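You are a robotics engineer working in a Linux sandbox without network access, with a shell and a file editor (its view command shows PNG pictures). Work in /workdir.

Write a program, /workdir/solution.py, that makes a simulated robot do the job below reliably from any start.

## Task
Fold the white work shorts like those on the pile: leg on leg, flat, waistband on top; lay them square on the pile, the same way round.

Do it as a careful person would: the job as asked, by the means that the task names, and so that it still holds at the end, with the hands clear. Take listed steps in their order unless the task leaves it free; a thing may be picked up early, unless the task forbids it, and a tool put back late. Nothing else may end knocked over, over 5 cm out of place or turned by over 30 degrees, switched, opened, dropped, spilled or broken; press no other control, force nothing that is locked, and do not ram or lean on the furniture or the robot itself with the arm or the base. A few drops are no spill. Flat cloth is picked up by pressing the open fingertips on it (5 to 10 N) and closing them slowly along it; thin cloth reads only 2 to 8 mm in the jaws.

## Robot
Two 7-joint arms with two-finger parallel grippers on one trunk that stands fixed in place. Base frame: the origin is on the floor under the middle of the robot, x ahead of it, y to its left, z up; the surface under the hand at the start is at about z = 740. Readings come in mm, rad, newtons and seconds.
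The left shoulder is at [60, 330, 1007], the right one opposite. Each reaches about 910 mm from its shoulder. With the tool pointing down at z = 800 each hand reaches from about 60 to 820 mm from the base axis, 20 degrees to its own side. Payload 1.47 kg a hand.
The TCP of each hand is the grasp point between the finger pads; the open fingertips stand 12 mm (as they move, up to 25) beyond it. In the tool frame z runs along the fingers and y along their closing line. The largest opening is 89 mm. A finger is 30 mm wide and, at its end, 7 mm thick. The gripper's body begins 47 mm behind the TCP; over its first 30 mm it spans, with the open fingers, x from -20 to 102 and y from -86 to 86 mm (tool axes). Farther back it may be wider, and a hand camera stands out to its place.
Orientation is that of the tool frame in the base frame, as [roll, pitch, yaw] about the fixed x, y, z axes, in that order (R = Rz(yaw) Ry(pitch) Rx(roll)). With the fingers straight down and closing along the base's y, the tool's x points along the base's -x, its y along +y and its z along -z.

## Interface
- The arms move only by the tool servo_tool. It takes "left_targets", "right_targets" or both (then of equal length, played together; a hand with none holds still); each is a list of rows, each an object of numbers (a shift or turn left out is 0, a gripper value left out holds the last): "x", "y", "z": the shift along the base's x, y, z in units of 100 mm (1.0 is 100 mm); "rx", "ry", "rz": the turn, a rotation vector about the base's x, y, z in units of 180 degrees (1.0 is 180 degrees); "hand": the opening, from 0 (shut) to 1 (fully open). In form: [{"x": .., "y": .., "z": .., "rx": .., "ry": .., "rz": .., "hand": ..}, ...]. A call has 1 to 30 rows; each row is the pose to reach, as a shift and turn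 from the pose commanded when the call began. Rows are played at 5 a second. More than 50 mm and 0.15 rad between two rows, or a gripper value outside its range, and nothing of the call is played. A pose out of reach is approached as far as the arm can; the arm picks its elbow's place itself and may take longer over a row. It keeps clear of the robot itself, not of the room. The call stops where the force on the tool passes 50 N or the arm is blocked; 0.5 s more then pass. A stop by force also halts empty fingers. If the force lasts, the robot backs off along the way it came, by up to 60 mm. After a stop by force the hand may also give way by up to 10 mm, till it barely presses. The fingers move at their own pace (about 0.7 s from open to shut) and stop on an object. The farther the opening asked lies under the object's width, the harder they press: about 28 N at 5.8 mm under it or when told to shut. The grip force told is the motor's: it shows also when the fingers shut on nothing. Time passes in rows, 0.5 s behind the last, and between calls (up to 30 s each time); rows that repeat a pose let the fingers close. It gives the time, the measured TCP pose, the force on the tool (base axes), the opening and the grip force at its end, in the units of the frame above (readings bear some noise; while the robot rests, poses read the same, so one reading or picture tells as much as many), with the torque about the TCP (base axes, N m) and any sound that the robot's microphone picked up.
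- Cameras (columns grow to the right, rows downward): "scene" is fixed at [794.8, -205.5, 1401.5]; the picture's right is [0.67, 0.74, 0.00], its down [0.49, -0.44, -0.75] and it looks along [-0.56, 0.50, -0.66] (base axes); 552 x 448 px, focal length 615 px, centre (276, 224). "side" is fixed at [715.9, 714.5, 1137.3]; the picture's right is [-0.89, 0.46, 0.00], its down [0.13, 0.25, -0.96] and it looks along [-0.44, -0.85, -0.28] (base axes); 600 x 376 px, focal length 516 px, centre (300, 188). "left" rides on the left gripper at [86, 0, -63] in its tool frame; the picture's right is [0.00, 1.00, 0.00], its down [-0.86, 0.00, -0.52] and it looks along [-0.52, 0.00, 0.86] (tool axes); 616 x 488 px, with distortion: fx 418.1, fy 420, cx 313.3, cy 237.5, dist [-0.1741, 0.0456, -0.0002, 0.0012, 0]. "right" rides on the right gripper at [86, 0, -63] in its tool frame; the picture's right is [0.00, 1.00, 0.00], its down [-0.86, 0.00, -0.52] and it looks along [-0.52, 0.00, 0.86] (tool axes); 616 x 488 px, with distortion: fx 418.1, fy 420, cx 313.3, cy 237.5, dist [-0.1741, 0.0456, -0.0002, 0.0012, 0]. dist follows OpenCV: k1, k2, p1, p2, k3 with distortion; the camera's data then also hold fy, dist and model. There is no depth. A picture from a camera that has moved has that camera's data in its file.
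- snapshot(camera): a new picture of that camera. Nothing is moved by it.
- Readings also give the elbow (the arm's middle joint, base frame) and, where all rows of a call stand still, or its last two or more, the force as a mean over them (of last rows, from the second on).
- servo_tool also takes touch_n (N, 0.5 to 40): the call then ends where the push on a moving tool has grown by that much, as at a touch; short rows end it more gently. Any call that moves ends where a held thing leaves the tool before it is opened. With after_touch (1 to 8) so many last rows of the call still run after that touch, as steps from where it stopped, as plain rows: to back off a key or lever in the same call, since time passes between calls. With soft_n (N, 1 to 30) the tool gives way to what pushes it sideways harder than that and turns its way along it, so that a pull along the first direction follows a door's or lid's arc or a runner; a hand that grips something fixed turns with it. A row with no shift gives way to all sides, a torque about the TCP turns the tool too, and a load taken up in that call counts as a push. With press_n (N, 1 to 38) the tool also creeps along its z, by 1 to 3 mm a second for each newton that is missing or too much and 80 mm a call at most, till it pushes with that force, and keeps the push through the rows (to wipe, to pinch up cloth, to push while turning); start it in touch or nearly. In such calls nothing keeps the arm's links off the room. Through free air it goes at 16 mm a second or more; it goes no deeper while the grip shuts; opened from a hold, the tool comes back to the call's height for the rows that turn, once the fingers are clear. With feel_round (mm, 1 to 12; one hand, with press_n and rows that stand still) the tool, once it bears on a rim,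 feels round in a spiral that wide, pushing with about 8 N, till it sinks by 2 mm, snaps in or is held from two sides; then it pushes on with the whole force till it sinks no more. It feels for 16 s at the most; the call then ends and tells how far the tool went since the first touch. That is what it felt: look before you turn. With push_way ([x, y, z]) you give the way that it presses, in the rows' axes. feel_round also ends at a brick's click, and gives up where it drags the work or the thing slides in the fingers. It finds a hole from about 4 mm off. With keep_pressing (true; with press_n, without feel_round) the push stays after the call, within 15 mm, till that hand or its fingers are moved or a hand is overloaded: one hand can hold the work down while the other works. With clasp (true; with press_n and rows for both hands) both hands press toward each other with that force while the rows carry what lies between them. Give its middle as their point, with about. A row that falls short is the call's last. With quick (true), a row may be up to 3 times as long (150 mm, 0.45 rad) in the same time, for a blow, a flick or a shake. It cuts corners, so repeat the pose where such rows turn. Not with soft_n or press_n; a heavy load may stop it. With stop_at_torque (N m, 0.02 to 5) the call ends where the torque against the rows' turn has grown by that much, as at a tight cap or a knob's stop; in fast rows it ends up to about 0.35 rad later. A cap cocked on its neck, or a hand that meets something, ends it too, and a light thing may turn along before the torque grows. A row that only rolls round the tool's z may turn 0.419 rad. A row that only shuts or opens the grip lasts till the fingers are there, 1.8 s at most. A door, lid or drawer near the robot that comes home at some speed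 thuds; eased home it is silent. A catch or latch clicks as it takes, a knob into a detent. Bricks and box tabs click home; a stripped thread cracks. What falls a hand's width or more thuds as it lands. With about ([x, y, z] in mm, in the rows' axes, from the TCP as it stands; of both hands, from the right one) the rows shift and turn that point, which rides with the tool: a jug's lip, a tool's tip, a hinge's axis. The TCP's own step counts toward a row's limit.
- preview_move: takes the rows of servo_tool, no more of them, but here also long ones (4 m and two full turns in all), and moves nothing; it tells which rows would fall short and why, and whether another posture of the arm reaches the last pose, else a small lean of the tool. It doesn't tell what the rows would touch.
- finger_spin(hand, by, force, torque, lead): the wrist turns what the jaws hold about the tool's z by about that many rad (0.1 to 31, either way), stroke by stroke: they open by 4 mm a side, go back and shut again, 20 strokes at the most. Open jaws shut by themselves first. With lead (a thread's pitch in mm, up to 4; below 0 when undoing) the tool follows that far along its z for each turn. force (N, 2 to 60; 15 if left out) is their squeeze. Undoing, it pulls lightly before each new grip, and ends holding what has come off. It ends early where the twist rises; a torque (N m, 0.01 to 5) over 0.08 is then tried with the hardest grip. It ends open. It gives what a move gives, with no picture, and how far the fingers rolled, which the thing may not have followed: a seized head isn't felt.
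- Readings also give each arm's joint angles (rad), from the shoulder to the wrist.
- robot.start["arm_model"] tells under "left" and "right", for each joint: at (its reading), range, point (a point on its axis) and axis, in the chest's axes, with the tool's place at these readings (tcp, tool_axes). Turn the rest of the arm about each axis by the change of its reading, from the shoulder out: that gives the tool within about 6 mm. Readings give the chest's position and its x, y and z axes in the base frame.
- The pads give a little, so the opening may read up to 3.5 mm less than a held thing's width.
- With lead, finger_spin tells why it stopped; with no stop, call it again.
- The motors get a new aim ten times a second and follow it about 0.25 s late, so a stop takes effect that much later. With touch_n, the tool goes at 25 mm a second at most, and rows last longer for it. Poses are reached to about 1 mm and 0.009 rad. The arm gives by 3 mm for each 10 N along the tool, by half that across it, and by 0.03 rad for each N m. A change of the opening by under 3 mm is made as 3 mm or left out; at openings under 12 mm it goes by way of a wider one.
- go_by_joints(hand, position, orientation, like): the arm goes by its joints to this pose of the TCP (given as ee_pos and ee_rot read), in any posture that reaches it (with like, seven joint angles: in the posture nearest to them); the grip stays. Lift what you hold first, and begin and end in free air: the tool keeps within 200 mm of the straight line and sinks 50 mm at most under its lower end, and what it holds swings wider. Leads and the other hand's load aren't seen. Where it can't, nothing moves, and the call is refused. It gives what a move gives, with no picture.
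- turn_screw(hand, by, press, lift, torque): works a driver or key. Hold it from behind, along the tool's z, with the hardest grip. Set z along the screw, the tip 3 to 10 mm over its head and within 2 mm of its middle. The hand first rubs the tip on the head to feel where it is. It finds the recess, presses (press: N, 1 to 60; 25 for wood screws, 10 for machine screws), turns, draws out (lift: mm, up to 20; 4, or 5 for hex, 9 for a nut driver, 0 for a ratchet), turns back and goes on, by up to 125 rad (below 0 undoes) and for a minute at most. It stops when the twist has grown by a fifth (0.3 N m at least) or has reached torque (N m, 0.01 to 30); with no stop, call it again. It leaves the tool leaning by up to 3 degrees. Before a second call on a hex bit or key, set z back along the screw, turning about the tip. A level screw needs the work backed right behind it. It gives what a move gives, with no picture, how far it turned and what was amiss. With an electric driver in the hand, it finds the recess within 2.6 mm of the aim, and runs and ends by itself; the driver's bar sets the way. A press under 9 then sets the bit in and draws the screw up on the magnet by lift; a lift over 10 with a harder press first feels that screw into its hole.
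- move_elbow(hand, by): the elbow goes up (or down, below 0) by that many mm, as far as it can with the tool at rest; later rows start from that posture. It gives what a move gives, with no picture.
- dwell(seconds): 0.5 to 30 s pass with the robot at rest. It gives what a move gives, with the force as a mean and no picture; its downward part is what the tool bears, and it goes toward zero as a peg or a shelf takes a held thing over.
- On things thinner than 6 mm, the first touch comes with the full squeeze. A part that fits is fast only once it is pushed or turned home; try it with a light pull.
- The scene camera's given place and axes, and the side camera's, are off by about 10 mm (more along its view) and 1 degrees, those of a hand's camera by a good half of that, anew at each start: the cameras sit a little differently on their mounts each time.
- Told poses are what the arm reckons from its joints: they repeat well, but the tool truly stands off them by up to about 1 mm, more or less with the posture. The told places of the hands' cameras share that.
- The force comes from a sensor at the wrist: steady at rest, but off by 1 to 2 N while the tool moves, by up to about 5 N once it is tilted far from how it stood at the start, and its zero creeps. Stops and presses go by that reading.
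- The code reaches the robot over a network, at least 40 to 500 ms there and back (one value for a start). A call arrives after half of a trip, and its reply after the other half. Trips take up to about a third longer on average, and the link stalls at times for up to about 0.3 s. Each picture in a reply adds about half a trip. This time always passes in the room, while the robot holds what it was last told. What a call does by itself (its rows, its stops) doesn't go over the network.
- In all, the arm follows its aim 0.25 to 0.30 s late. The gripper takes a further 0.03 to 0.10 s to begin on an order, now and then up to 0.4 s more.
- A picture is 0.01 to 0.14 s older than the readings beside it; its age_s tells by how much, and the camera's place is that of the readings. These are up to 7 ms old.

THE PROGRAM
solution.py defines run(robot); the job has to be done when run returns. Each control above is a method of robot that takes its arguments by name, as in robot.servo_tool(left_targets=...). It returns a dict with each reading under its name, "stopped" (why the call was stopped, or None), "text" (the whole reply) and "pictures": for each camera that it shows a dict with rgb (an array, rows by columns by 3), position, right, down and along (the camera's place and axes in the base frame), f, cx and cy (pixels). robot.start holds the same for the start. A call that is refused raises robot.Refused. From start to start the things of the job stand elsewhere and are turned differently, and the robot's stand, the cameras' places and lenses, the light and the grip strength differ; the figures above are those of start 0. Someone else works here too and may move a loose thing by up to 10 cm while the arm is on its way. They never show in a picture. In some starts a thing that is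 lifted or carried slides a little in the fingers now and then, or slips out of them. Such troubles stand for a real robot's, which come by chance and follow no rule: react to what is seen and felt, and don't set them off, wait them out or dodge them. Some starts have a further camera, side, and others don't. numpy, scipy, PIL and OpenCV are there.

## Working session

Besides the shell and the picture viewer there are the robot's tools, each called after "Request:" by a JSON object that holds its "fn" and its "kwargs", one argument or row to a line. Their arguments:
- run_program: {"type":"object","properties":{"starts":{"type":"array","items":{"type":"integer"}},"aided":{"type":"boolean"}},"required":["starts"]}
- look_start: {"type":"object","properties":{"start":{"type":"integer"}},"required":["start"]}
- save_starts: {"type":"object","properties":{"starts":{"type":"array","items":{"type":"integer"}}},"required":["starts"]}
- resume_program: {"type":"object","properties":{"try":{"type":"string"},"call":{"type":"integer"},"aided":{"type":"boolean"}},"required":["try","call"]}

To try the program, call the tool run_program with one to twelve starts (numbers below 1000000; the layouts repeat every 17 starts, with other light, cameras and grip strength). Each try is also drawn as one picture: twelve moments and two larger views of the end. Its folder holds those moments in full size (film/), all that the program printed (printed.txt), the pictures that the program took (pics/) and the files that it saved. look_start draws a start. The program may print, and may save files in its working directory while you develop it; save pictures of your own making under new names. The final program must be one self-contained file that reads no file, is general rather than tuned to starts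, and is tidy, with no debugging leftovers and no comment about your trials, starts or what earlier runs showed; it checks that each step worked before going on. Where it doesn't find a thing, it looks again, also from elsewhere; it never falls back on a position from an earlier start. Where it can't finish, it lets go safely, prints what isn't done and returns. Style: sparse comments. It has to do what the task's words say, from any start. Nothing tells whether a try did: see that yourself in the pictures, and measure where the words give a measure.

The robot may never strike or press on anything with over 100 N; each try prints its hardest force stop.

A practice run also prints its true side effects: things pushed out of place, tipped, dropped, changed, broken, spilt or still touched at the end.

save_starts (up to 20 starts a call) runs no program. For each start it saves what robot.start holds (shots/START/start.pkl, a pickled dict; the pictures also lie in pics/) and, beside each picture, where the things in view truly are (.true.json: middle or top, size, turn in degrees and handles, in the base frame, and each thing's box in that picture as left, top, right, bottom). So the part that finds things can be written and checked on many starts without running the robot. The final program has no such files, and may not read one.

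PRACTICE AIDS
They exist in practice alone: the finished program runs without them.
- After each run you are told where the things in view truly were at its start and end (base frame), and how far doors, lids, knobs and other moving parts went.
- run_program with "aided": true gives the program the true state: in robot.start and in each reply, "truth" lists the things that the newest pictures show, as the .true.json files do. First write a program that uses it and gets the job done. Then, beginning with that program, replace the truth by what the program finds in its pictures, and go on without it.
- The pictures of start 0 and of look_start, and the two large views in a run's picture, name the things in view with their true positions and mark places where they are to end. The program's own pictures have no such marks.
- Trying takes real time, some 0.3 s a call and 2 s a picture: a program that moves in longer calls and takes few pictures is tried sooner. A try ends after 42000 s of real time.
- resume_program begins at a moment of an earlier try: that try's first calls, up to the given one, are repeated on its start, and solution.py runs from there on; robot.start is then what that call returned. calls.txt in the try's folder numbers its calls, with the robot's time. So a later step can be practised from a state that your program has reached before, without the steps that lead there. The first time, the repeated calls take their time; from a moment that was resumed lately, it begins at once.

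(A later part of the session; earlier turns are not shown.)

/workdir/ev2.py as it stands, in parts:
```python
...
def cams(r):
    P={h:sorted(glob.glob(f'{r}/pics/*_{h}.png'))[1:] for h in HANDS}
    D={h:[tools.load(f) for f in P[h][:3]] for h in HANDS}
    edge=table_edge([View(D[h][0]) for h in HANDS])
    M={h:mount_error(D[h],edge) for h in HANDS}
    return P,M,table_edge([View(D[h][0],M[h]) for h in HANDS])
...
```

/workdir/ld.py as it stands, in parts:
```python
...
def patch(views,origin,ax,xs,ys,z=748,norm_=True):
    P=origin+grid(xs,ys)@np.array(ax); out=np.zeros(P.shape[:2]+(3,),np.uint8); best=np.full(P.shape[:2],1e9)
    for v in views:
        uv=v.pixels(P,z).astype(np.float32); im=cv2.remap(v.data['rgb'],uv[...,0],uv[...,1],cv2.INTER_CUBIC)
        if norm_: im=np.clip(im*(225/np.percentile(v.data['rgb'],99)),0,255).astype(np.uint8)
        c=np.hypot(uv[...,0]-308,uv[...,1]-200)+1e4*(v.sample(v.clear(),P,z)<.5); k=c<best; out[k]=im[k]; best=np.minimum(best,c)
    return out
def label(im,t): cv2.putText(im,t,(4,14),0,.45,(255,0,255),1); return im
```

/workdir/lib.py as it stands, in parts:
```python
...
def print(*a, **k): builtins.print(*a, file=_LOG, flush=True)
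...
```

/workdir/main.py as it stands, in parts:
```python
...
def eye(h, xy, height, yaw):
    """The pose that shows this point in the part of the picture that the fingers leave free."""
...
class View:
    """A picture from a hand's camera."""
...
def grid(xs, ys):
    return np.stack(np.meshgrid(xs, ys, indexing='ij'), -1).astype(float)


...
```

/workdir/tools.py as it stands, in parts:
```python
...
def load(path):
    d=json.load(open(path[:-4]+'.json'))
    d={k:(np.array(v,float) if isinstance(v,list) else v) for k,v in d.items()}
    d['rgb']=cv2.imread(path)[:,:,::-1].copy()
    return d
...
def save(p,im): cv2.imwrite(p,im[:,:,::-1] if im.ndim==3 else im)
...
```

Request:
{"fn": "run_program", "kwargs": {
  "starts": [238,242,244,245,246,247,248,249,250,252,253,254]
}}

```text
start 238: the program ran to its end; ended at 301 s after 158 calls; force stops 0; side effects: none; picture: runs/045_start238/film.png
truly, at the start (base frame, mm): white work shorts middle [481.0, 145.0, 773.0], its own corners (two of the hem, then the upper outer ends) [[438.0, 168.0, 741.0], [410.0, 54.0, 741.0], [511.0, 9.0, 745.0], [578.0, 145.0, 743.0]], the middle of its top edge [480.0, 65.0, 741.0], 19% lying open
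truly, at the end (base frame, mm): white work shorts middle [488.0, 559.0, 784.0], its own corners (two of the hem, then the upper outer ends) [[560.0, 416.0, 773.0], [577.0, 402.0, 783.0], [638.0, 540.0, 780.0], [636.0, 548.0, 790.0]], the middle of its top edge [617.0, 697.0, 774.0], 30% lying open; press roller middle [370.0, -420.0, 772.0], turned -90.0 degrees; guide rod middle [430.0, -420.0, 772.0], turned -90.0 degrees; ribbed paste roller middle [300.0, -420.0, 772.0], turned -90.0 degrees; roller rest middle [395.0, -420.0, 758.0], turned -90.0 degrees; roll spindle middle [490.0, -427.0, 772.0], turned -90.0 degrees; folded white work shorts middle [506.0, 550.0, 764.0], turned -86.0 degrees; paster frame middle [425.0, -670.0, 791.0], turned -90.0 degrees
truly, parts that move: left window turns from 0 (shut) to 40 (open) degrees: 0 at the start, 0 to 0 on the way, 0 at the end

start 242: the program ran to its end; ended at 295 s after 160 calls; force stops 0; side effects: none; picture: runs/045_start242/film.png
truly, at the start (base frame, mm): white work shorts middle [495.0, 57.0, 773.0], its own corners (two of the hem, then the upper outer ends) [[448.0, 65.0, 741.0], [458.0, -52.0, 741.0], [568.0, -62.0, 745.0], [587.0, 88.0, 743.0]], the middle of its top edge [520.0, -19.0, 741.0], 19% lying open; folded white work shorts middle [447.0, 506.0, 764.0], turned -74.0 degrees; folded white work shorts middle [438.0, 514.0, 748.0], turned -76.0 degrees
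truly, at the end (base frame, mm): white work shorts middle [430.0, 512.0, 785.0], its own corners (two of the hem, then the upper outer ends) [[508.0, 373.0, 775.0], [526.0, 376.0, 773.0], [579.0, 531.0, 783.0], [574.0, 516.0, 786.0]], the middle of its top edge [528.0, 680.0, 779.0], 30% lying open; press roller middle [370.0, -520.0, 772.0], turned -90.0 degrees; guide rod middle [430.0, -520.0, 772.0], turned -90.0 degrees; ribbed paste roller middle [300.0, -520.0, 772.0], turned -90.0 degrees; roller rest middle [395.0, -520.0, 758.0], turned -90.0 degrees; folded white work shorts middle [447.0, 506.0, 764.0], turned -74.0 degrees; roll spindle middle [490.0, -527.0, 772.0], turned -90.0 degrees; folded white work shorts middle [438.0, 514.0, 748.0], turned -76.0 degrees

start 244: the program ran to its end; ended at 269 s after 157 calls; force stops 0; side effects: none; picture: runs/045_start244/film.png
truly, at the start (base frame, mm): white work shorts middle [424.0, 67.0, 773.0], its own corners (two of the hem, then the upper outer ends) [[377.0, 78.0, 741.0], [378.0, -39.0, 741.0], [487.0, -57.0, 745.0], [518.0, 91.0, 743.0]], the middle of its top edge [443.0, -11.0, 741.0], 19% lying open; folded white work shorts middle [435.0, 399.0, 764.0], turned -72.0 degrees; folded white work shorts middle [424.0, 408.0, 748.0], turned -74.0 degrees
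truly, at the end (base frame, mm): white work shorts middle [420.0, 410.0, 781.0], its own corners (two of the hem, then the upper outer ends) [[526.0, 276.0, 781.0], [551.0, 290.0, 787.0], [564.0, 440.0, 777.0], [569.0, 408.0, 789.0]], the middle of its top edge [506.0, 581.0, 796.0], 31% lying open; press roller middle [370.0, -520.0, 772.0], turned -90.0 degrees; guide rod middle [430.0, -520.0, 772.0], turned -90.0 degrees; ribbed paste roller middle [300.0, -520.0, 772.0], turned -90.0 degrees; folded white work shorts middle [435.0, 399.0, 764.0], turned -72.0 degrees; roller rest middle [395.0, -520.0, 758.0], turned -90.0 degrees; folded white work shorts middle [424.0, 408.0, 748.0], turned -74.0 degrees; roll spindle middle [490.0, -527.0, 772.0], turned -90.0 degrees

start 245: the program ran to its end; ended at 367 s after 177 calls; force stops 0; side effects: none; picture: runs/045_start245/film.png
truly, at the start (base frame, mm): white work shorts middle [511.0, 100.0, 773.0], its own corners (two of the hem, then the upper outer ends) [[470.0, 127.0, 741.0], [432.0, 16.0, 741.0], [528.0, -38.0, 745.0], [607.0, 91.0, 743.0]], the middle of its top edge [502.0, 21.0, 741.0], 19% lying open; folded white work shorts middle [596.0, 423.0, 764.0], turned -75.0 degrees; folded white work shorts middle [587.0, 430.0, 748.0], turned -77.0 degrees
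truly, at the end (base frame, mm): white work shorts middle [581.0, 431.0, 784.0], its own corners (two of the hem, then the upper outer ends) [[683.0, 293.0, 774.0], [706.0, 303.0, 769.0], [735.0, 456.0, 782.0], [726.0, 431.0, 788.0]], the middle of its top edge [676.0, 603.0, 783.0], 31% lying open; ribbed paste roller middle [350.0, -470.0, 772.0], turned -90.0 degrees; press roller middle [420.0, -470.0, 772.0], turned -90.0 degrees; guide rod middle [480.0, -470.0, 772.0], turned -90.0 degrees; roller rest middle [445.0, -470.0, 758.0], turned -90.0 degrees; roll spindle middle [540.0, -477.0, 772.0], turned -90.0 degrees; folded white work shorts middle [595.0, 419.0, 764.0], turned -75.0 degrees

start 246: the program ran to its end; ended at 313 s after 175 calls; force stops 0; side effects: none; picture: runs/045_start246/film.png
truly, at the start (base frame, mm): white work shorts middle [477.0, 183.0, 773.0], its own corners (two of the hem, then the upper outer ends) [[437.0, 211.0, 741.0], [396.0, 101.0, 741.0], [490.0, 44.0, 745.0], [573.0, 171.0, 743.0]], the middle of its top edge [466.0, 104.0, 741.0], 19% lying open; guide rod middle [430.0, -320.0, 772.0], turned -90.0 degrees; roller rest middle [395.0, -320.0, 758.0], turned -90.0 degrees; roll spindle middle [490.0, -327.0, 772.0], turned -90.0 degrees; folded white work shorts middle [508.0, 662.0, 764.0], turned -70.0 degrees
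truly, at the end (base frame, mm): white work shorts middle [483.0, 660.0, 782.0], its own corners (two of the hem, then the upper outer ends) [[586.0, 525.0, 774.0], [630.0, 543.0, 779.0], [623.0, 679.0, 777.0], [636.0, 677.0, 786.0]], the middle of its top edge [567.0, 836.0, 777.0], 32% lying open; press roller middle [370.0, -320.0, 772.0], turned -90.0 degrees; guide rod middle [430.0, -320.0, 772.0], turned -90.0 degrees; roll spindle middle [490.0, -327.0, 772.0], turned -90.0 degrees; ribbed paste roller middle [300.0, -320.0, 772.0], turned -90.0 degrees; paster frame middle [425.0, -570.0, 791.0], turned -90.0 degrees; roller rest middle [395.0, -320.0, 758.0], turned -90.0 degrees

start 247: the program ran to its end; ended at 277 s after 162 calls; force stops 0; side effects: none; picture: runs/045_start247/film.png
truly, at the start (base frame, mm): white work shorts middle [404.0, 52.0, 773.0], its own corners (two of the hem, then the upper outer ends) [[364.0, 80.0, 741.0], [322.0, -30.0, 741.0], [416.0, -87.0, 745.0], [500.0, 39.0, 743.0]], the middle of its top edge [393.0, -27.0, 741.0], 19% lying open; guide rod middle [430.0, -520.0, 772.0], turned -90.0 degrees; press roller middle [370.0, -520.0, 772.0], turned -90.0 degrees; roller rest middle [395.0, -520.0, 758.0], turned -90.0 degrees; folded white work shorts middle [468.0, 496.0, 764.0], turned -69.0 degrees; ribbed paste roller middle [300.0, -520.0, 772.0], turned -90.0 degrees; folded white work shorts middle [455.0, 506.0, 748.0], turned -72.0 degrees
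truly, at the end (base frame, mm): white work shorts middle [455.0, 504.0, 783.0], its own corners (two of the hem, then the upper outer ends) [[545.0, 399.0, 773.0], [576.0, 382.0, 769.0], [614.0, 515.0, 786.0], [600.0, 525.0, 797.0]], the middle of its top edge [550.0, 667.0, 774.0], 30% lying open; press roller middle [370.0, -520.0, 772.0], turned -90.0 degrees; guide rod middle [430.0, -520.0, 772.0], turned -90.0 degrees; ribbed paste roller middle [300.0, -520.0, 772.0], turned -90.0 degrees; roller rest middle [395.0, -520.0, 758.0], turned -90.0 degrees; folded white work shorts middle [468.0, 496.0, 764.0], turned -69.0 degrees; roll spindle middle [490.0, -527.0, 772.0], turned -90.0 degrees; folded white work shorts middle [455.0, 506.0, 748.0], turned -72.0 degrees

start 248: the program ran to its end; ended at 240 s after 141 calls; force stops 0; side effects: none; picture: runs/045_start248/film.png
truly, at the start (base frame, mm): white work shorts middle [539.0, 162.0, 773.0], its own corners (two of the hem, then the upper outer ends) [[491.0, 152.0, 741.0], [544.0, 47.0, 741.0], [650.0, 79.0, 745.0], [612.0, 225.0, 743.0]], the middle of its top edge [590.0, 101.0, 741.0], 19% lying open; folded white work shorts middle [517.0, 493.0, 764.0], turned -111.0 degrees; folded white work shorts middle [523.0, 508.0, 748.0], turned -114.0 degrees
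truly, at the end (base frame, mm): white work shorts middle [497.0, 513.0, 782.0], its own corners (two of the hem, then the upper outer ends) [[478.0, 359.0, 774.0], [501.0, 336.0, 778.0], [640.0, 436.0, 779.0], [625.0, 432.0, 788.0]], the middle of its top edge [686.0, 602.0, 780.0], 32% lying open; ribbed paste roller middle [350.0, -420.0, 772.0], turned -90.0 degrees; press roller middle [420.0, -420.0, 772.0], turned -90.0 degrees; guide rod middle [480.0, -420.0, 772.0], turned -90.0 degrees; roller rest middle [445.0, -420.0, 758.0], turned -90.0 degrees; roll spindle middle [540.0, -427.0, 772.0], turned -90.0 degrees; folded white work shorts middle [517.0, 493.0, 764.0], turned -111.0 degrees; folded white work shorts middle [523.0, 508.0, 748.0], turned -114.0 degrees

start 249: the program ran to its end; ended at 268 s after 136 calls; force stops 0; side effects: none; picture: runs/045_start249/film.png
truly, at the start (base frame, mm): white work shorts middle [568.0, -192.0, 773.0], its own corners (two of the hem, then the upper outer ends) [[520.0, -183.0, 741.0], [528.0, -300.0, 741.0], [637.0, -312.0, 745.0], [660.0, -163.0, 743.0]], the middle of its top edge [591.0, -268.0, 741.0], 19% lying open
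truly, at the end (base frame, mm): white work shorts middle [630.0, 345.0, 782.0], its own corners (two of the hem, then the upper outer ends) [[651.0, 219.0, 778.0], [674.0, 200.0, 774.0], [778.0, 283.0, 772.0], [760.0, 259.0, 789.0]], the middle of its top edge [789.0, 440.0, 797.0], 30% lying open

start 250: the program ran to its end; ended at 268 s after 154 calls; force stops 0; side effects: none; picture: runs/045_start250/film.png
truly, at the start (base frame, mm): white work shorts middle [488.0, 178.0, 773.0], its own corners (two of the hem, then the upper outer ends) [[443.0, 197.0, 741.0], [427.0, 81.0, 741.0], [532.0, 47.0, 745.0], [585.0, 188.0, 743.0]], the middle of its top edge [495.0, 99.0, 741.0], 19% lying open; folded white work shorts middle [482.0, 509.0, 764.0], turned -87.0 degrees; folded white work shorts middle [474.0, 508.0, 748.0], turned -90.0 degrees; guide rod middle [430.0, -420.0, 772.0], turned -90.0 degrees; press roller middle [370.0, -420.0, 772.0], turned -90.0 degrees; roller rest middle [395.0, -420.0, 758.0], turned -90.0 degrees
truly, at the end (base frame, mm): white work shorts middle [477.0, 529.0, 782.0], its own corners (two of the hem, then the upper outer ends) [[531.0, 389.0, 774.0], [584.0, 382.0, 761.0], [625.0, 493.0, 768.0], [610.0, 489.0, 789.0]], the middle of its top edge [603.0, 671.0, 787.0], 31% lying open; press roller middle [370.0, -420.0, 772.0], turned -90.0 degrees; guide rod middle [430.0, -420.0, 772.0], turned -90.0 degrees; ribbed paste roller middle [300.0, -420.0, 772.0], turned -90.0 degrees; roll spindle middle [490.0, -427.0, 772.0], turned -90.0 degrees; roller rest middle [395.0, -420.0, 758.0], turned -90.0 degrees; folded white work shorts middle [482.0, 509.0, 764.0], turned -87.0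 degrees; folded white work shorts middle [474.0, 508.0, 748.0], turned -90.0 degrees; paster frame middle [425.0, -670.0, 791.0], turned -90.0 degrees
truly, parts that move: left window turns from 0 (shut) to 40 (open) degrees: 0 at the start, 0 to 0 on the way, 0 at the end

start 252: the program ran to its end; ended at 245 s after 141 calls; force stops 0; side effects: none; picture: runs/045_start252/film.png
truly, at the start (base frame, mm): white work shorts middle [505.0, -5.0, 773.0], its own corners (two of the hem, then the upper outer ends) [[466.0, 23.0, 741.0], [422.0, -86.0, 741.0], [516.0, -144.0, 745.0], [601.0, -19.0, 743.0]], the middle of its top edge [493.0, -84.0, 741.0], 19% lying open; folded white work shorts middle [580.0, 460.0, 764.0], turned -88.0 degrees
truly, at the end (base frame, mm): white work shorts middle [568.0, 471.0, 784.0], its own corners (two of the hem, then the upper outer ends) [[636.0, 324.0, 777.0], [665.0, 321.0, 778.0], [700.0, 432.0, 777.0], [710.0, 434.0, 792.0]], the middle of its top edge [698.0, 607.0, 780.0], 30% lying open; ribbed paste roller middle [350.0, -570.0, 772.0], turned -90.0 degrees; press roller middle [420.0, -570.0, 772.0], turned -90.0 degrees; guide rod middle [480.0, -570.0, 772.0], turned -90.0 degrees; roller rest middle [445.0, -570.0, 758.0], turned -90.0 degrees; folded white work shorts middle [580.0, 460.0, 764.0], turned -88.0 degrees; roll spindle middle [540.0, -577.0, 772.0], turned -90.0 degrees

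start 253: the program ran to its end; ended at 291 s after 154 calls; force stops 0; side effects: none; picture: runs/045_start253/film.png
truly, at the start (base frame, mm): white work shorts middle [540.0, 253.0, 773.0], its own corners (two of the hem, then the upper outer ends) [[492.0, 245.0, 741.0], [541.0, 138.0, 741.0], [648.0, 166.0, 745.0], [616.0, 313.0, 743.0]], the middle of its top edge [589.0, 190.0, 741.0], 19% lying open
truly, at the end (base frame, mm): white work shorts middle [486.0, 620.0, 782.0], its own corners (two of the hem, then the upper outer ends) [[542.0, 481.0, 774.0], [573.0, 454.0, 756.0], [629.0, 578.0, 789.0], [617.0, 595.0, 789.0]], the middle of its top edge [621.0, 743.0, 774.0], 31% lying open; ribbed paste roller middle [350.0, -320.0, 772.0], turned -90.0 degrees; press roller middle [420.0, -320.0, 772.0], turned -90.0 degrees; guide rod middle [480.0, -320.0, 772.0], turned -90.0 degrees; paster frame middle [475.0, -570.0, 791.0], turned -90.0 degrees; roller rest middle [445.0, -320.0, 758.0], turned -90.0 degrees; roll spindle middle [540.0, -327.0, 772.0], turned -90.0 degrees

start 254: the program ran to its end; ended at 309 s after 160 calls; force stops 0; side effects: none; picture: runs/045_start254/film.png
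truly, at the start (base frame, mm): white work shorts middle [616.0, 178.0, 773.0], its own corners (two of the hem, then the upper outer ends) [[572.0, 199.0, 741.0], [548.0, 85.0, 741.0], [651.0, 44.0, 745.0], [713.0, 181.0, 743.0]], the middle of its top edge [618.0, 98.0, 741.0], 19% lying open; folded white work shorts middle [535.0, 703.0, 764.0], turned -73.0 degrees; folded white work shorts middle [525.0, 712.0, 748.0], turned -75.0 degrees
truly, at the end (base frame, mm): white work shorts middle [516.0, 715.0, 782.0], its own corners (two of the hem, then the upper outer ends) [[610.0, 592.0, 774.0], [648.0, 608.0, 776.0], [669.0, 728.0, 786.0], [666.0, 711.0, 789.0]], the middle of its top edge [604.0, 888.0, 789.0], 31% lying open; ribbed paste roller middle [400.0, -320.0, 772.0], turned -90.0 degrees; press roller middle [470.0, -320.0, 772.0], turned -90.0 degrees; guide rod middle [530.0, -320.0, 772.0], turned -90.0 degrees; paster frame middle [525.0, -570.0, 791.0], turned -90.0 degrees; roller rest middle [495.0, -320.0, 758.0], turned -90.0 degrees; roll spindle middle [590.0, -327.0, 772.0], turned -90.0 degrees
```

```bash
cd /workdir; cat ev2.py; echo ------; cat ev3.py; echo -----; cat /tmp/half.py; for d in runs/045_*; do echo "$d: $(cat $d/printed.txt)"; done
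```

```text
import sys, glob, numpy as np, cv2, tools, re
from main import *
from ld import patch, label
# unaided runs: packet in the true frame of the pile's top pair
TRUE={0:(506,550,4),1:(517,533,16),2:(509,604,-20),3:(575,303,-9),4:(447,506,16),5:(464,398,-2),6:(435,399,18),7:(596,423,15),8:(508,662,20),9:(468,496,21),10:(517,493,-21),11:(636,322,-10),12:(482,509,3),13:(614,336,-5),14:(580,460,2),15:(493,601,0),16:(535,703,17)}
MOVED=eval(sys.argv[2]) if len(sys.argv)>2 else {}
def cams(r):
    P={h:sorted(glob.glob(f'{r}/pics/*_{h}.png'))[1:] for h in HANDS}
    D={h:[tools.load(f) for f in P[h][:3]] for h in HANDS}
    edge=table_edge([View(D[h][0]) for h in HANDS])
    M={h:mount_error(D[h],edge) for h in HANDS}
    return P,M,table_edge([View(D[h][0],M[h]) for h in HANDS])
if __name__=='__main__':
    ims=[]
    for r in sorted(glob.glob(f'runs/{sys.argv[1]}_start*')):
        k=int(r.split('start')[-1]); P,M,edge=cams(r)
        v=View(tools.load(P['left'][-1]),M['left']); x,y,a=MOVED.get(k,TRUE[k%17]); A=axes(np.radians(a)); c=np.array([x,y],float); S=210
        j=Job.__new__(Job); j.edge=edge
        try:
            loc=(j.outline([v],c,z=790,with_pile=True)-c)@A.T
            over=np.r_[loc.max(0)-(139,158.5),(-139,-158.5)-loc.min(0)].round().astype(int).tolist()
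        except Trouble: over=None
        print(k,k%17,'over true box far,left,near,right',over,open(r+'/printed.txt').read().strip())
        im=patch([v],c,A,np.arange(S-20,-S+20,-1.),np.arange(S,-S,-1.),790)
        px=lambda b,a:(int(S-b),int(S-20-a))
        for m,col in ((0,(0,255,0)),(15,(255,255,0)),(-25,(0,200,255))): cv2.rectangle(im,px(158.5+m,139+m),px(-158.5-m,-139-m),col,1)
        ims.append(label(im,f'{k}({k%17}) {over}'))
    tools.save('pics/s1.png',tools.grid(ims,4,ims[0].shape[1],ims[0].shape[0]))
------
import sys, glob, numpy as np, cv2, tools
from main import *
from ld import patch, label
sys.argv=sys.argv[:2]
from ev2 import cams, TRUE
ims=[]
for r in sorted(glob.glob(f'runs/{sys.argv[1]}_start*')):
    k=int(r.split('start')[-1]); P,M,edge=cams(r)
    if 'Not done' in open(r+'/printed.txt').read(): continue
    V=[View(tools.load(f),M['left']) for f in P['left'][-5:]]
    # overhang look: the last one taken from 560 mm up
    i=max(n for n,v in enumerate(V) if abs(v.data['position'][2]-1300)<12)
    place,fit=find_pile(V[i-1],edge); A=axes(place[2]); t=TRUE[k%17]
    off=(np.array(t[:2])-place[:2])@A.T
    c=place[:2]+np.array([1.5,1.])@A
    j=Job.__new__(Job); j.edge=edge
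    loc=(j.outline([V[i]],c,z=790,with_pile=True)-c)@A.T
    over=np.r_[loc.max(0)-(139,158.5),(-139,-158.5)-loc.min(0)].round().astype(int).tolist()
    print(k,k%17,'look',i-5,'fit %.2f'%fit,'true start - found',off.round(1),'%.1f deg'%(t[2]-np.degrees(place[2])),'over',over,'size',np.ptp(loc,axis=0).round())
    if i<4:
      for v,z in ((V[i-1],772),(V[i],790)):
        S=210; im=patch([v],c,A,np.arange(S-20,-S+20,-1.),np.arange(S,-S,-1.),z)
        px=lambda b,a:(int(S-b),int(S-20-a))
        for m,col in ((0,(0,255,0)),(15,(255,255,0)),(-25,(0,200,255))): cv2.rectangle(im,px(158.5+m,139+m),px(-158.5-m,-139-m),col,1)
        ims.append(label(im,f'{k}({k%17}) {over if z>780 else "bare pile"}'))
tools.save('pics/s1.png',tools.grid(ims,4,ims[0].shape[1],ims[0].shape[0]))
-----
import sys, glob, numpy as np, cv2
sys.path.insert(0,'/workdir')
import tools
from main import *
from ld import patch, label
run_=sys.argv[1]; sys.argv=sys.argv[:2]
from ev2 import cams
ims=[]
for r in sorted(glob.glob(f'runs/{run_}_start*')):
    k=int(r.split('start')[-1])
    if 'Not done' in open(r+'/printed.txt').read(): continue
    P,M,edge=cams(r)
    F=sorted(glob.glob(r+'/pics/*_left.png')+glob.glob(r+'/pics/*_right.png'))
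    V=[(f,View(tools.load(f),M['left' if 'left' in f else 'right'])) for f in F[8:]]
    # last pair of overview pictures
    pairs=[i for i in range(len(V)-1) if abs(V[i][1].data['position'][2]-1300)<12 and abs(V[i+1][1].data['position'][2]-1300)<12 and 200<V[i][1].data['position'][0]-V[i+1][1].data['position'][0]<260]
    i=pairs[-1]; vs=[V[i][1],V[i+1][1]]
    j=Job.__new__(Job); j.edge=edge
    c=(vs[0].data['position'][:2]+vs[1].data['position'][:2])/2
    o=j.outline(vs,c,with_pile=True); top=o[np.argmax(o@(1,1.2))]
    im=patch(vs[:1],top,np.eye(2),np.arange(35,-95,-.5),np.arange(15,-235,-.5),752)
    ims.append(label(im,f'{k}({k%17}) halved'))
    W=[v for f,v in V if 'left' in f][-5:]; n=max(n for n,v in enumerate(W) if abs(v.data['position'][2]-1300)<12)
    place,fit=find_pile(W[n-1],edge); A=axes(place[2])
    ims.append(label(patch([W[n]],place[:2],A,np.arange(180,50,-.5),np.arange(175,-75,-.5),790),'on pile'))
tools.save('pics/s1.png',tools.grid(ims,4,ims[0].shape[1],ims[0].shape[0]))
runs/045_start238: 
runs/045_start242: 
runs/045_start244: 
runs/045_start245: 
runs/045_start246: 
runs/045_start247: 
runs/045_start248: 
runs/045_start249: 
runs/045_start250: 
runs/045_start252: 
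runs/045_start253: 
runs/045_start254: 
```

```bash
cd /workdir; python3 ev2.py 045 "{245:(595,419,15)}"; cp pics/s1.png pics/r045_a.png; python3 ev3.py 045; cp pics/s1.png pics/r045_b.png; python3 /tmp/half.py 045; cp pics/s1.png pics/r045_c.png
```

```text
238 0 over true box far,left,near,right [-6, -5, 3, -2] 
242 4 over true box far,left,near,right [-4, -5, 0, 0] 
244 6 over true box far,left,near,right [0, 1, -4, -4] 
245 7 over true box far,left,near,right [4, -3, -1, -6] 
246 8 over true box far,left,near,right [-4, -12, 9, 11] 
247 9 over true box far,left,near,right [3, -3, 1, -3] 
248 10 over true box far,left,near,right [-3, 3, 13, 5] 
249 11 over true box far,left,near,right [4, -5, 1, -16] 
250 12 over true box far,left,near,right [5, -2, -4, -15] 
252 14 over true box far,left,near,right [-10, -10, -1, -2] 
253 15 over true box far,left,near,right [-1, -2, 5, -6] 
254 16 over true box far,left,near,right [-3, -1, 7, -18] 
238 0 look -1 fit 1.00 true start - found [3.  1.4] -0.4 deg over [-4, -4, 1, -2] size [275. 311.]
242 4 look -1 fit 1.00 true start - found [1.1 2. ] -0.2 deg over [-4, -4, 0, -1] size [275. 312.]
244 6 look -1 fit 0.98 true start - found [2.2 0.2] -0.5 deg over [0, -1, -5, -3] size [273. 312.]
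245 7 look -2 fit 0.98 true start - found [ 37.4 126.2] -2.4 deg over [6, -2, -4, -6] size [280. 309.]
246 8 look -2 fit 0.94 true start - found [ 93.1 277. ] -3.2 deg over [2, -2, 5, 6] size [285. 321.]
247 9 look -1 fit 0.98 true start - found [3.8 0.4] 0.2 deg over [5, -4, -1, -3] size [283. 310.]
248 10 look -1 fit 0.97 true start - found [4.1 1.4] -0.0 deg over [0, 3, 11, 5] size [288. 325.]
249 11 look -1 fit 1.00 true start - found [ 2.2 -0.9] -0.2 deg over [5, -6, 1, -14] size [283. 296.]
250 12 look -1 fit 0.98 true start - found [ 2.4 -0. ] 0.2 deg over [6, -3, -5, -14] size [279. 300.]
252 14 look -1 fit 1.00 true start - found [4.1 4. ] -1.2 deg over [-8, -5, -4, -5] size [265. 307.]
253 15 look -2 fit 0.95 true start - found [ 34.4 122.5] -3.8 deg over [4, 2, -8, -4] size [274. 315.]
254 16 look -2 fit 0.94 true start - found [102.5 309.1] -2.0 deg over [1, -2, 0, -14] size [279. 301.]
```

View /workdir/pics/r045_a.png

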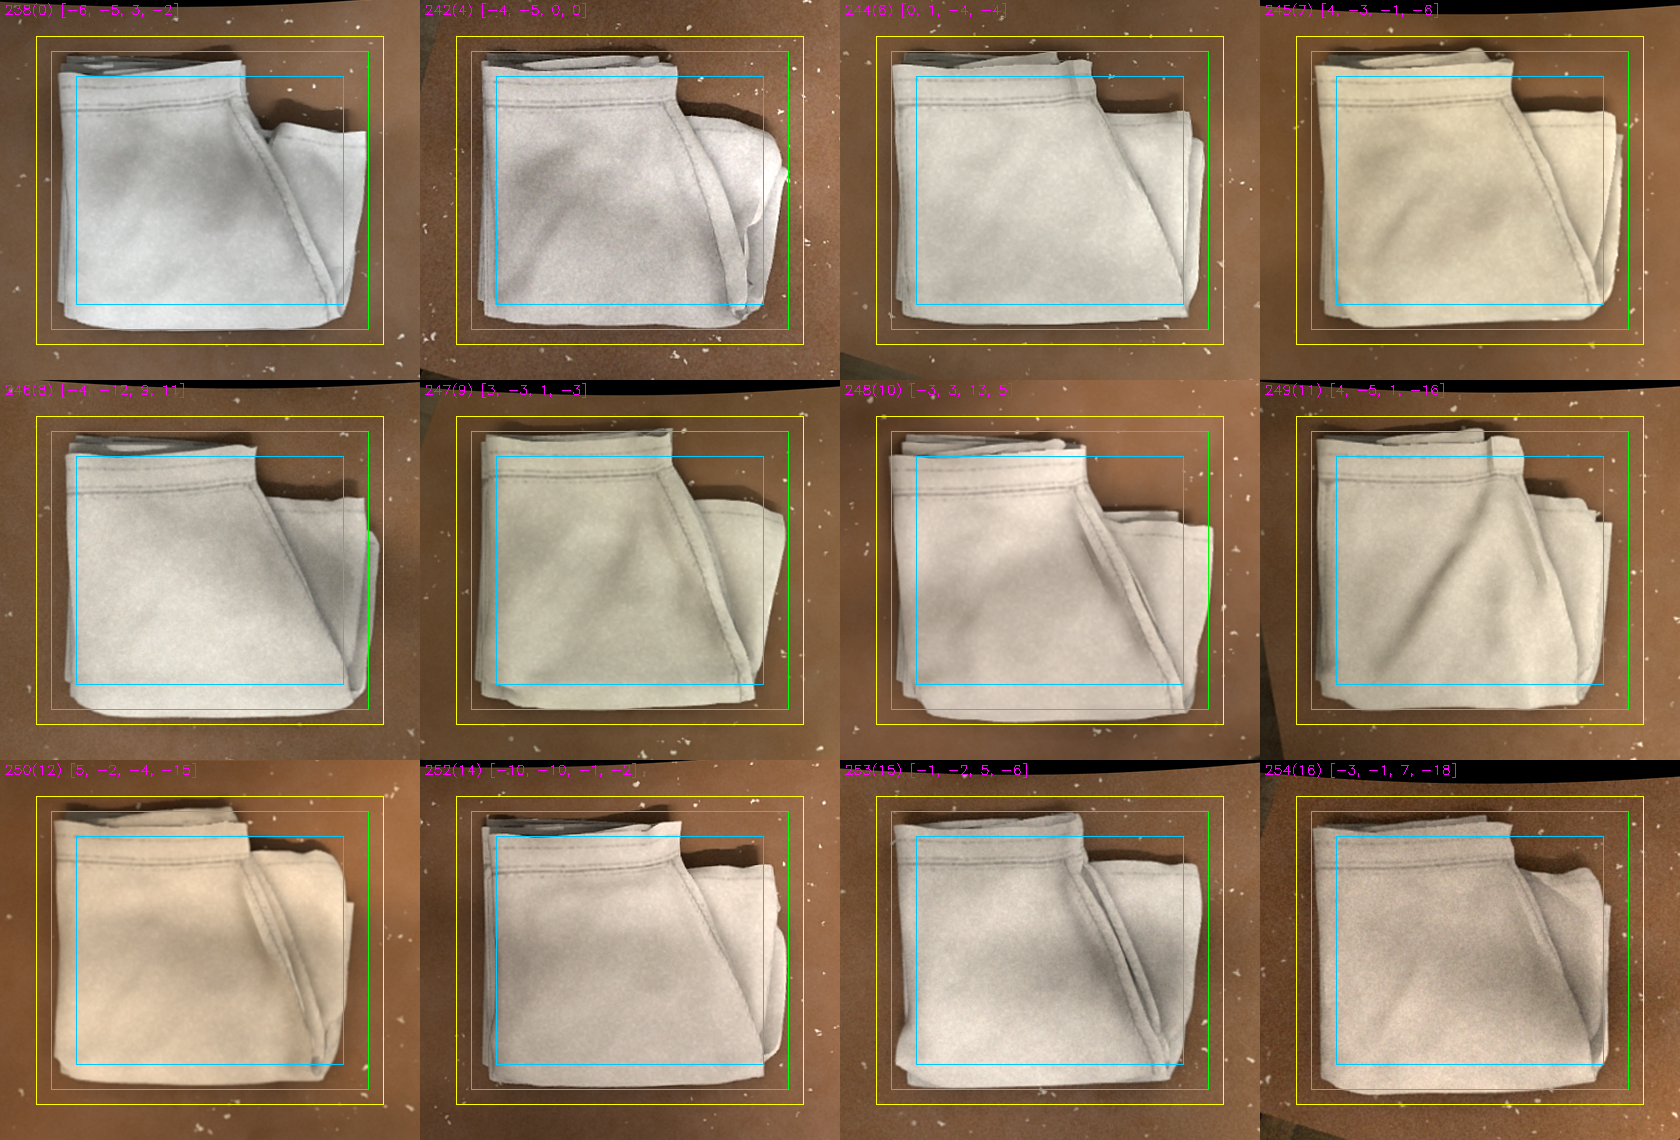

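View /workdir/pics/r045_c.png

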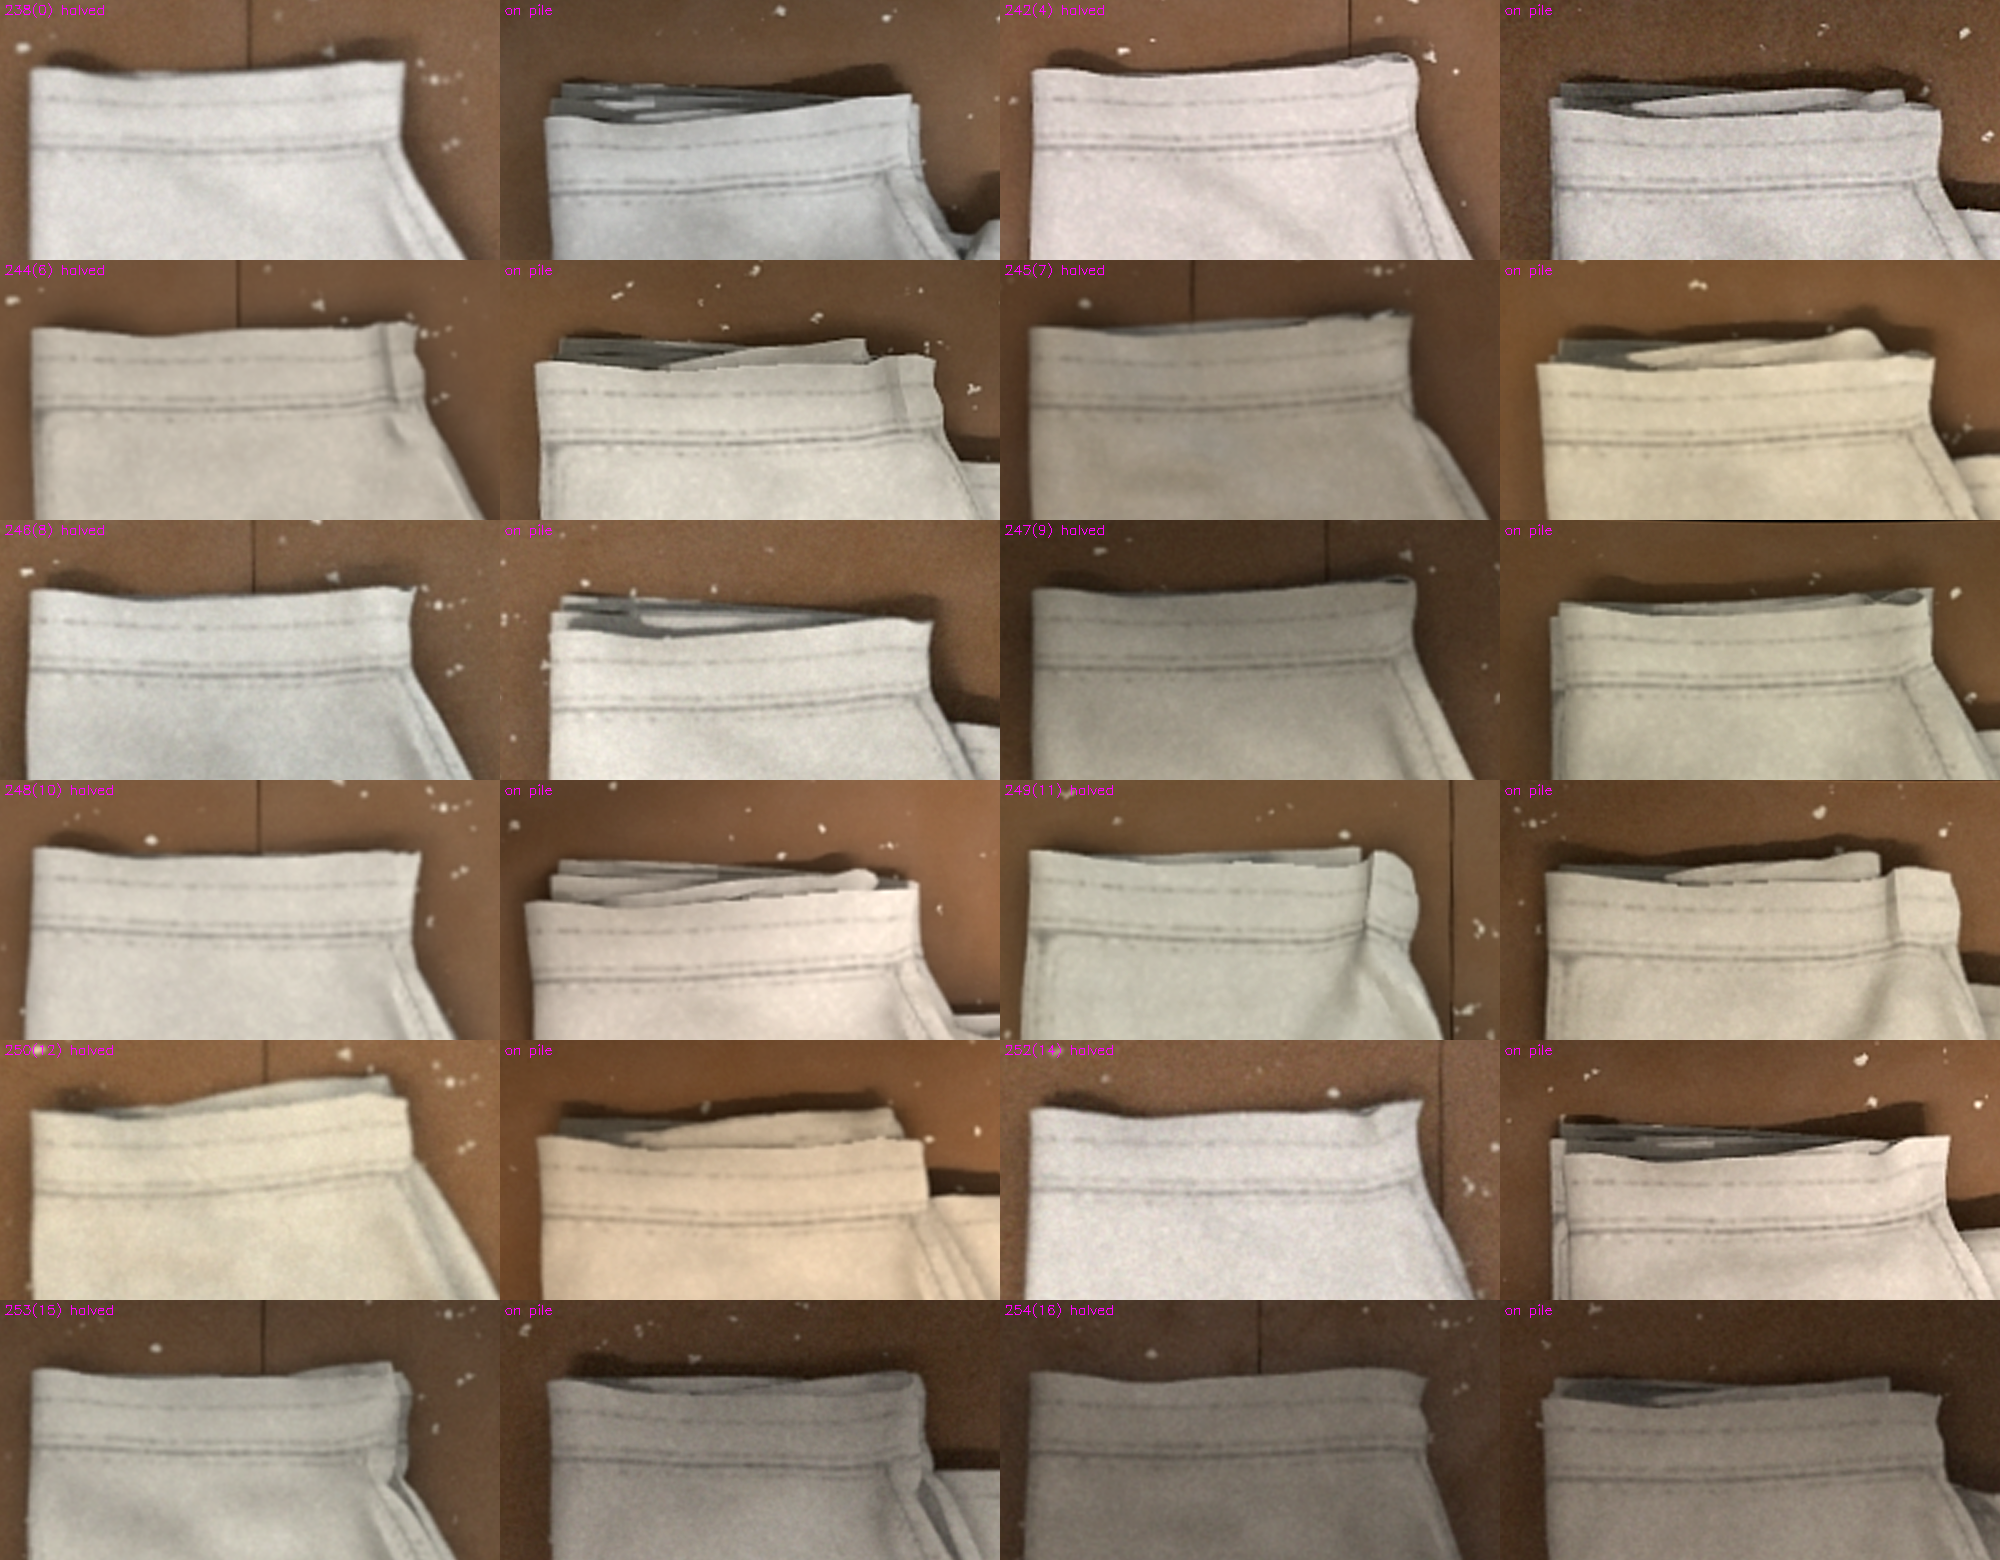

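View /workdir/runs/045_start249/film.png

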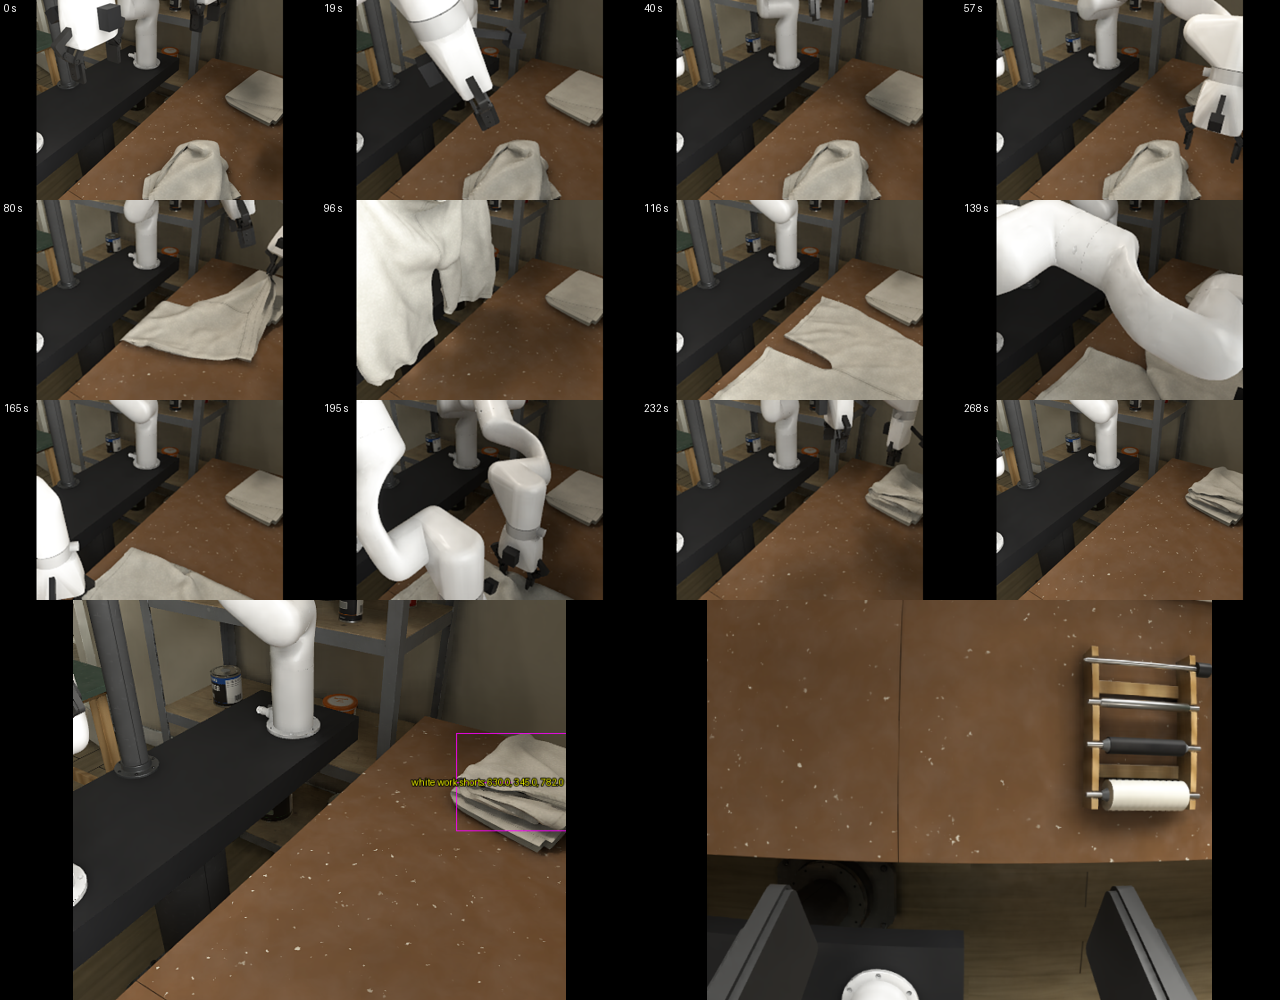

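```bash
cd /workdir; cat /tmp/all.py; ls runs/045_start249 runs/045_start249/film; head -c 1500 runs/045_start245/calls.txt; for d in runs/045_*; do echo "$d $(grep -ciE 'left the|slip|thud|stop' $d/calls.txt) $(ls $d/pics/*.png | wc -l)"; done
```

```text
import sys, glob, numpy as np, cv2
sys.path.insert(0,'/workdir')
import tools
r='runs/'+sys.argv[1]; a,b=int(sys.argv[2]),int(sys.argv[3])
F=sorted(glob.glob(r+'/pics/*_left.png')+glob.glob(r+'/pics/*_right.png'),key=lambda f:int(f.split('/')[-1].split('_')[0]))[2:]
snaps=[l.split() for l in open(r+'/calls.txt') if 'snapshot' in l]
ims=[]
for f,s in list(zip(F,snaps))[a:b]:
    im=tools.load(f)['rgb']; im=np.clip(im*(235/np.percentile(im,99)),0,255).astype(np.uint8)
    im=cv2.resize(im[:420],(396,270),interpolation=cv2.INTER_AREA)
    cv2.putText(im,f"{f.split('/')[-1][:-4]} call {s[0]} t {s[1]}",(4,14),0,.45,(255,255,0),1); ims.append(im)
print(len(F),len(snaps))
tools.save('pics/s1.png',tools.grid(ims,5,396,270))
runs/045_start249:
calls.txt
film
film.png
pics
printed.txt
solution.py

runs/045_start249/film:
00_0s.png
01_19s.png
02_40s.png
03_57s.png
04_80s.png
05_96s.png
06_116s.png
07_139s.png
08_165s.png
09_195s.png
10_232s.png
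11_268s.png
1 3.2 s go_by_joints
2 6.3 s go_by_joints
3 7.8 s servo_tool
4 9.6 s go_by_joints
5 11.9 s go_by_joints
6 13.4 s servo_tool
7 13.7 s snapshot
8 14.2 s snapshot
9 17.0 s go_by_joints
10 19.8 s go_by_joints
11 21.3 s servo_tool
12 21.7 s snapshot
13 22.2 s snapshot
14 26.3 s go_by_joints
15 28.8 s go_by_joints
16 30.3 s servo_tool
17 30.7 s snapshot
18 31.3 s snapshot
19 34.4 s go_by_joints
20 36.4 s go_by_joints
21 37.9 s servo_tool
22 38.3 s snapshot
23 42.0 s go_by_joints
24 44.3 s servo_tool
25 44.7 s snapshot
26 47.0 s go_by_joints
27 48.6 s servo_tool
28 48.9 s snapshot
29 51.3 s go_by_joints
30 52.8 s servo_tool
31 53.1 s snapshot
32 55.7 s go_by_joints
33 57.1 s servo_tool
34 57.5 s snapshot
35 60.1 s go_by_joints
36 61.7 s servo_tool
37 63.1 s servo_tool
38 65.9 s servo_tool
39 67.8 s servo_tool
40 69.5 s servo_tool
41 76.7 s servo_tool
42 79.8 s servo_tool
43 82.3 s go_by_joints
44 83.8 s servo_tool
45 84.1 s snapshot
46 87.5 s go_by_joints
47 89.0 s servo_tool
48 90.5 s servo_tool
49 93.3 s servo_tool
50 95.4 s servo_tool
51 100.6 s servo_tool
52 103.5 s servo_tool
53 108.4 s servo_tool
54 110.7 s servo_tool
55 112.6 s servo_tool
56 116.2 s go_by_joints
57 118.8 s go_by_joints
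58 120.3 s servo_tool
59 120.7 s snapshot
60 123.5 s go_by_joints
61 125.8 s servo_tool
62 126.1 s snapshot
63 129.6 s go_by_joints
64 131.1 s servo_tool
65 133.1 s go_by_joints
66 134.7 s servo_tool
67 136.2 s servo_tool
68 138.9 s servo_tool
69 140.4 s servo_tool
70 141.9 s servo_tool
71 143.runs/045_start238 0 26
runs/045_start242 0 27
runs/045_start244 0 27
runs/045_start245 0 28
runs/045_start246 0 28
runs/045_start247 0 26
runs/045_start248 0 24
runs/045_start249 0 24
runs/045_start250 0 26
runs/045_start252 0 24
runs/045_start253 0 26
runs/045_start254 0 27
```

```bash
cd /workdir; cat > /tmp/ov.py <<'E'
import sys, glob, numpy as np, cv2
sys.path.insert(0,'/workdir')
import tools
from main import *
from ld import patch, label
runs=sys.argv[1:]; sys.argv=sys.argv[:2]
from ev2 import cams
ims=[]
for r in [x for p in runs for x in sorted(glob.glob(f'runs/{p}'))]:
    k=int(r.split('start')[-1])
    P,M,edge=cams(r)
    F=sorted(glob.glob(r+'/pics/*_left.png')+glob.glob(r+'/pics/*_right.png'))
    V=[(f,View(tools.load(f),M['left' if 'left' in f else 'right'])) for f in F[8:]]
    pairs=[i for i in range(len(V)-1) if abs(V[i][1].data['position'][2]-1300)<12 and abs(V[i+1][1].data['position'][2]-1300)<12 and 150<V[i][1].data['position'][0]-V[i+1][1].data['position'][0]<260]
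    c=None
    print(k,'edge',edge,len(pairs))
    for n,i in enumerate(pairs):
        vs=[V[i][1],V[i+1][1]]
        if c is None: c=np.array([max(730,edge+500)-240,vs[0].data['position'][1]])
        im=patch(vs,c,np.eye(2),np.arange(300,-300,-2.5),np.arange(350,-350,-2.5),748)
        ims.append(label(im,f'{k}({k%17}) {n}'))
tools.save('pics/s1.png',tools.grid(ims,min(7,len(ims)),ims[0].shape[1],ims[0].shape[0]))
E
python3 /tmp/ov.py '045_*'
```

```text
238 edge 194.0 4
242 edge 194.0 4
244 edge 194.0 4
245 edge 246.0 4
246 edge 196.0 4
247 edge 192.0 4
248 edge 244.0 3
249 edge 296.0 3
250 edge 194.0 4
252 edge 244.0 3
253 edge 246.0 3
254 edge 296.0 3
```

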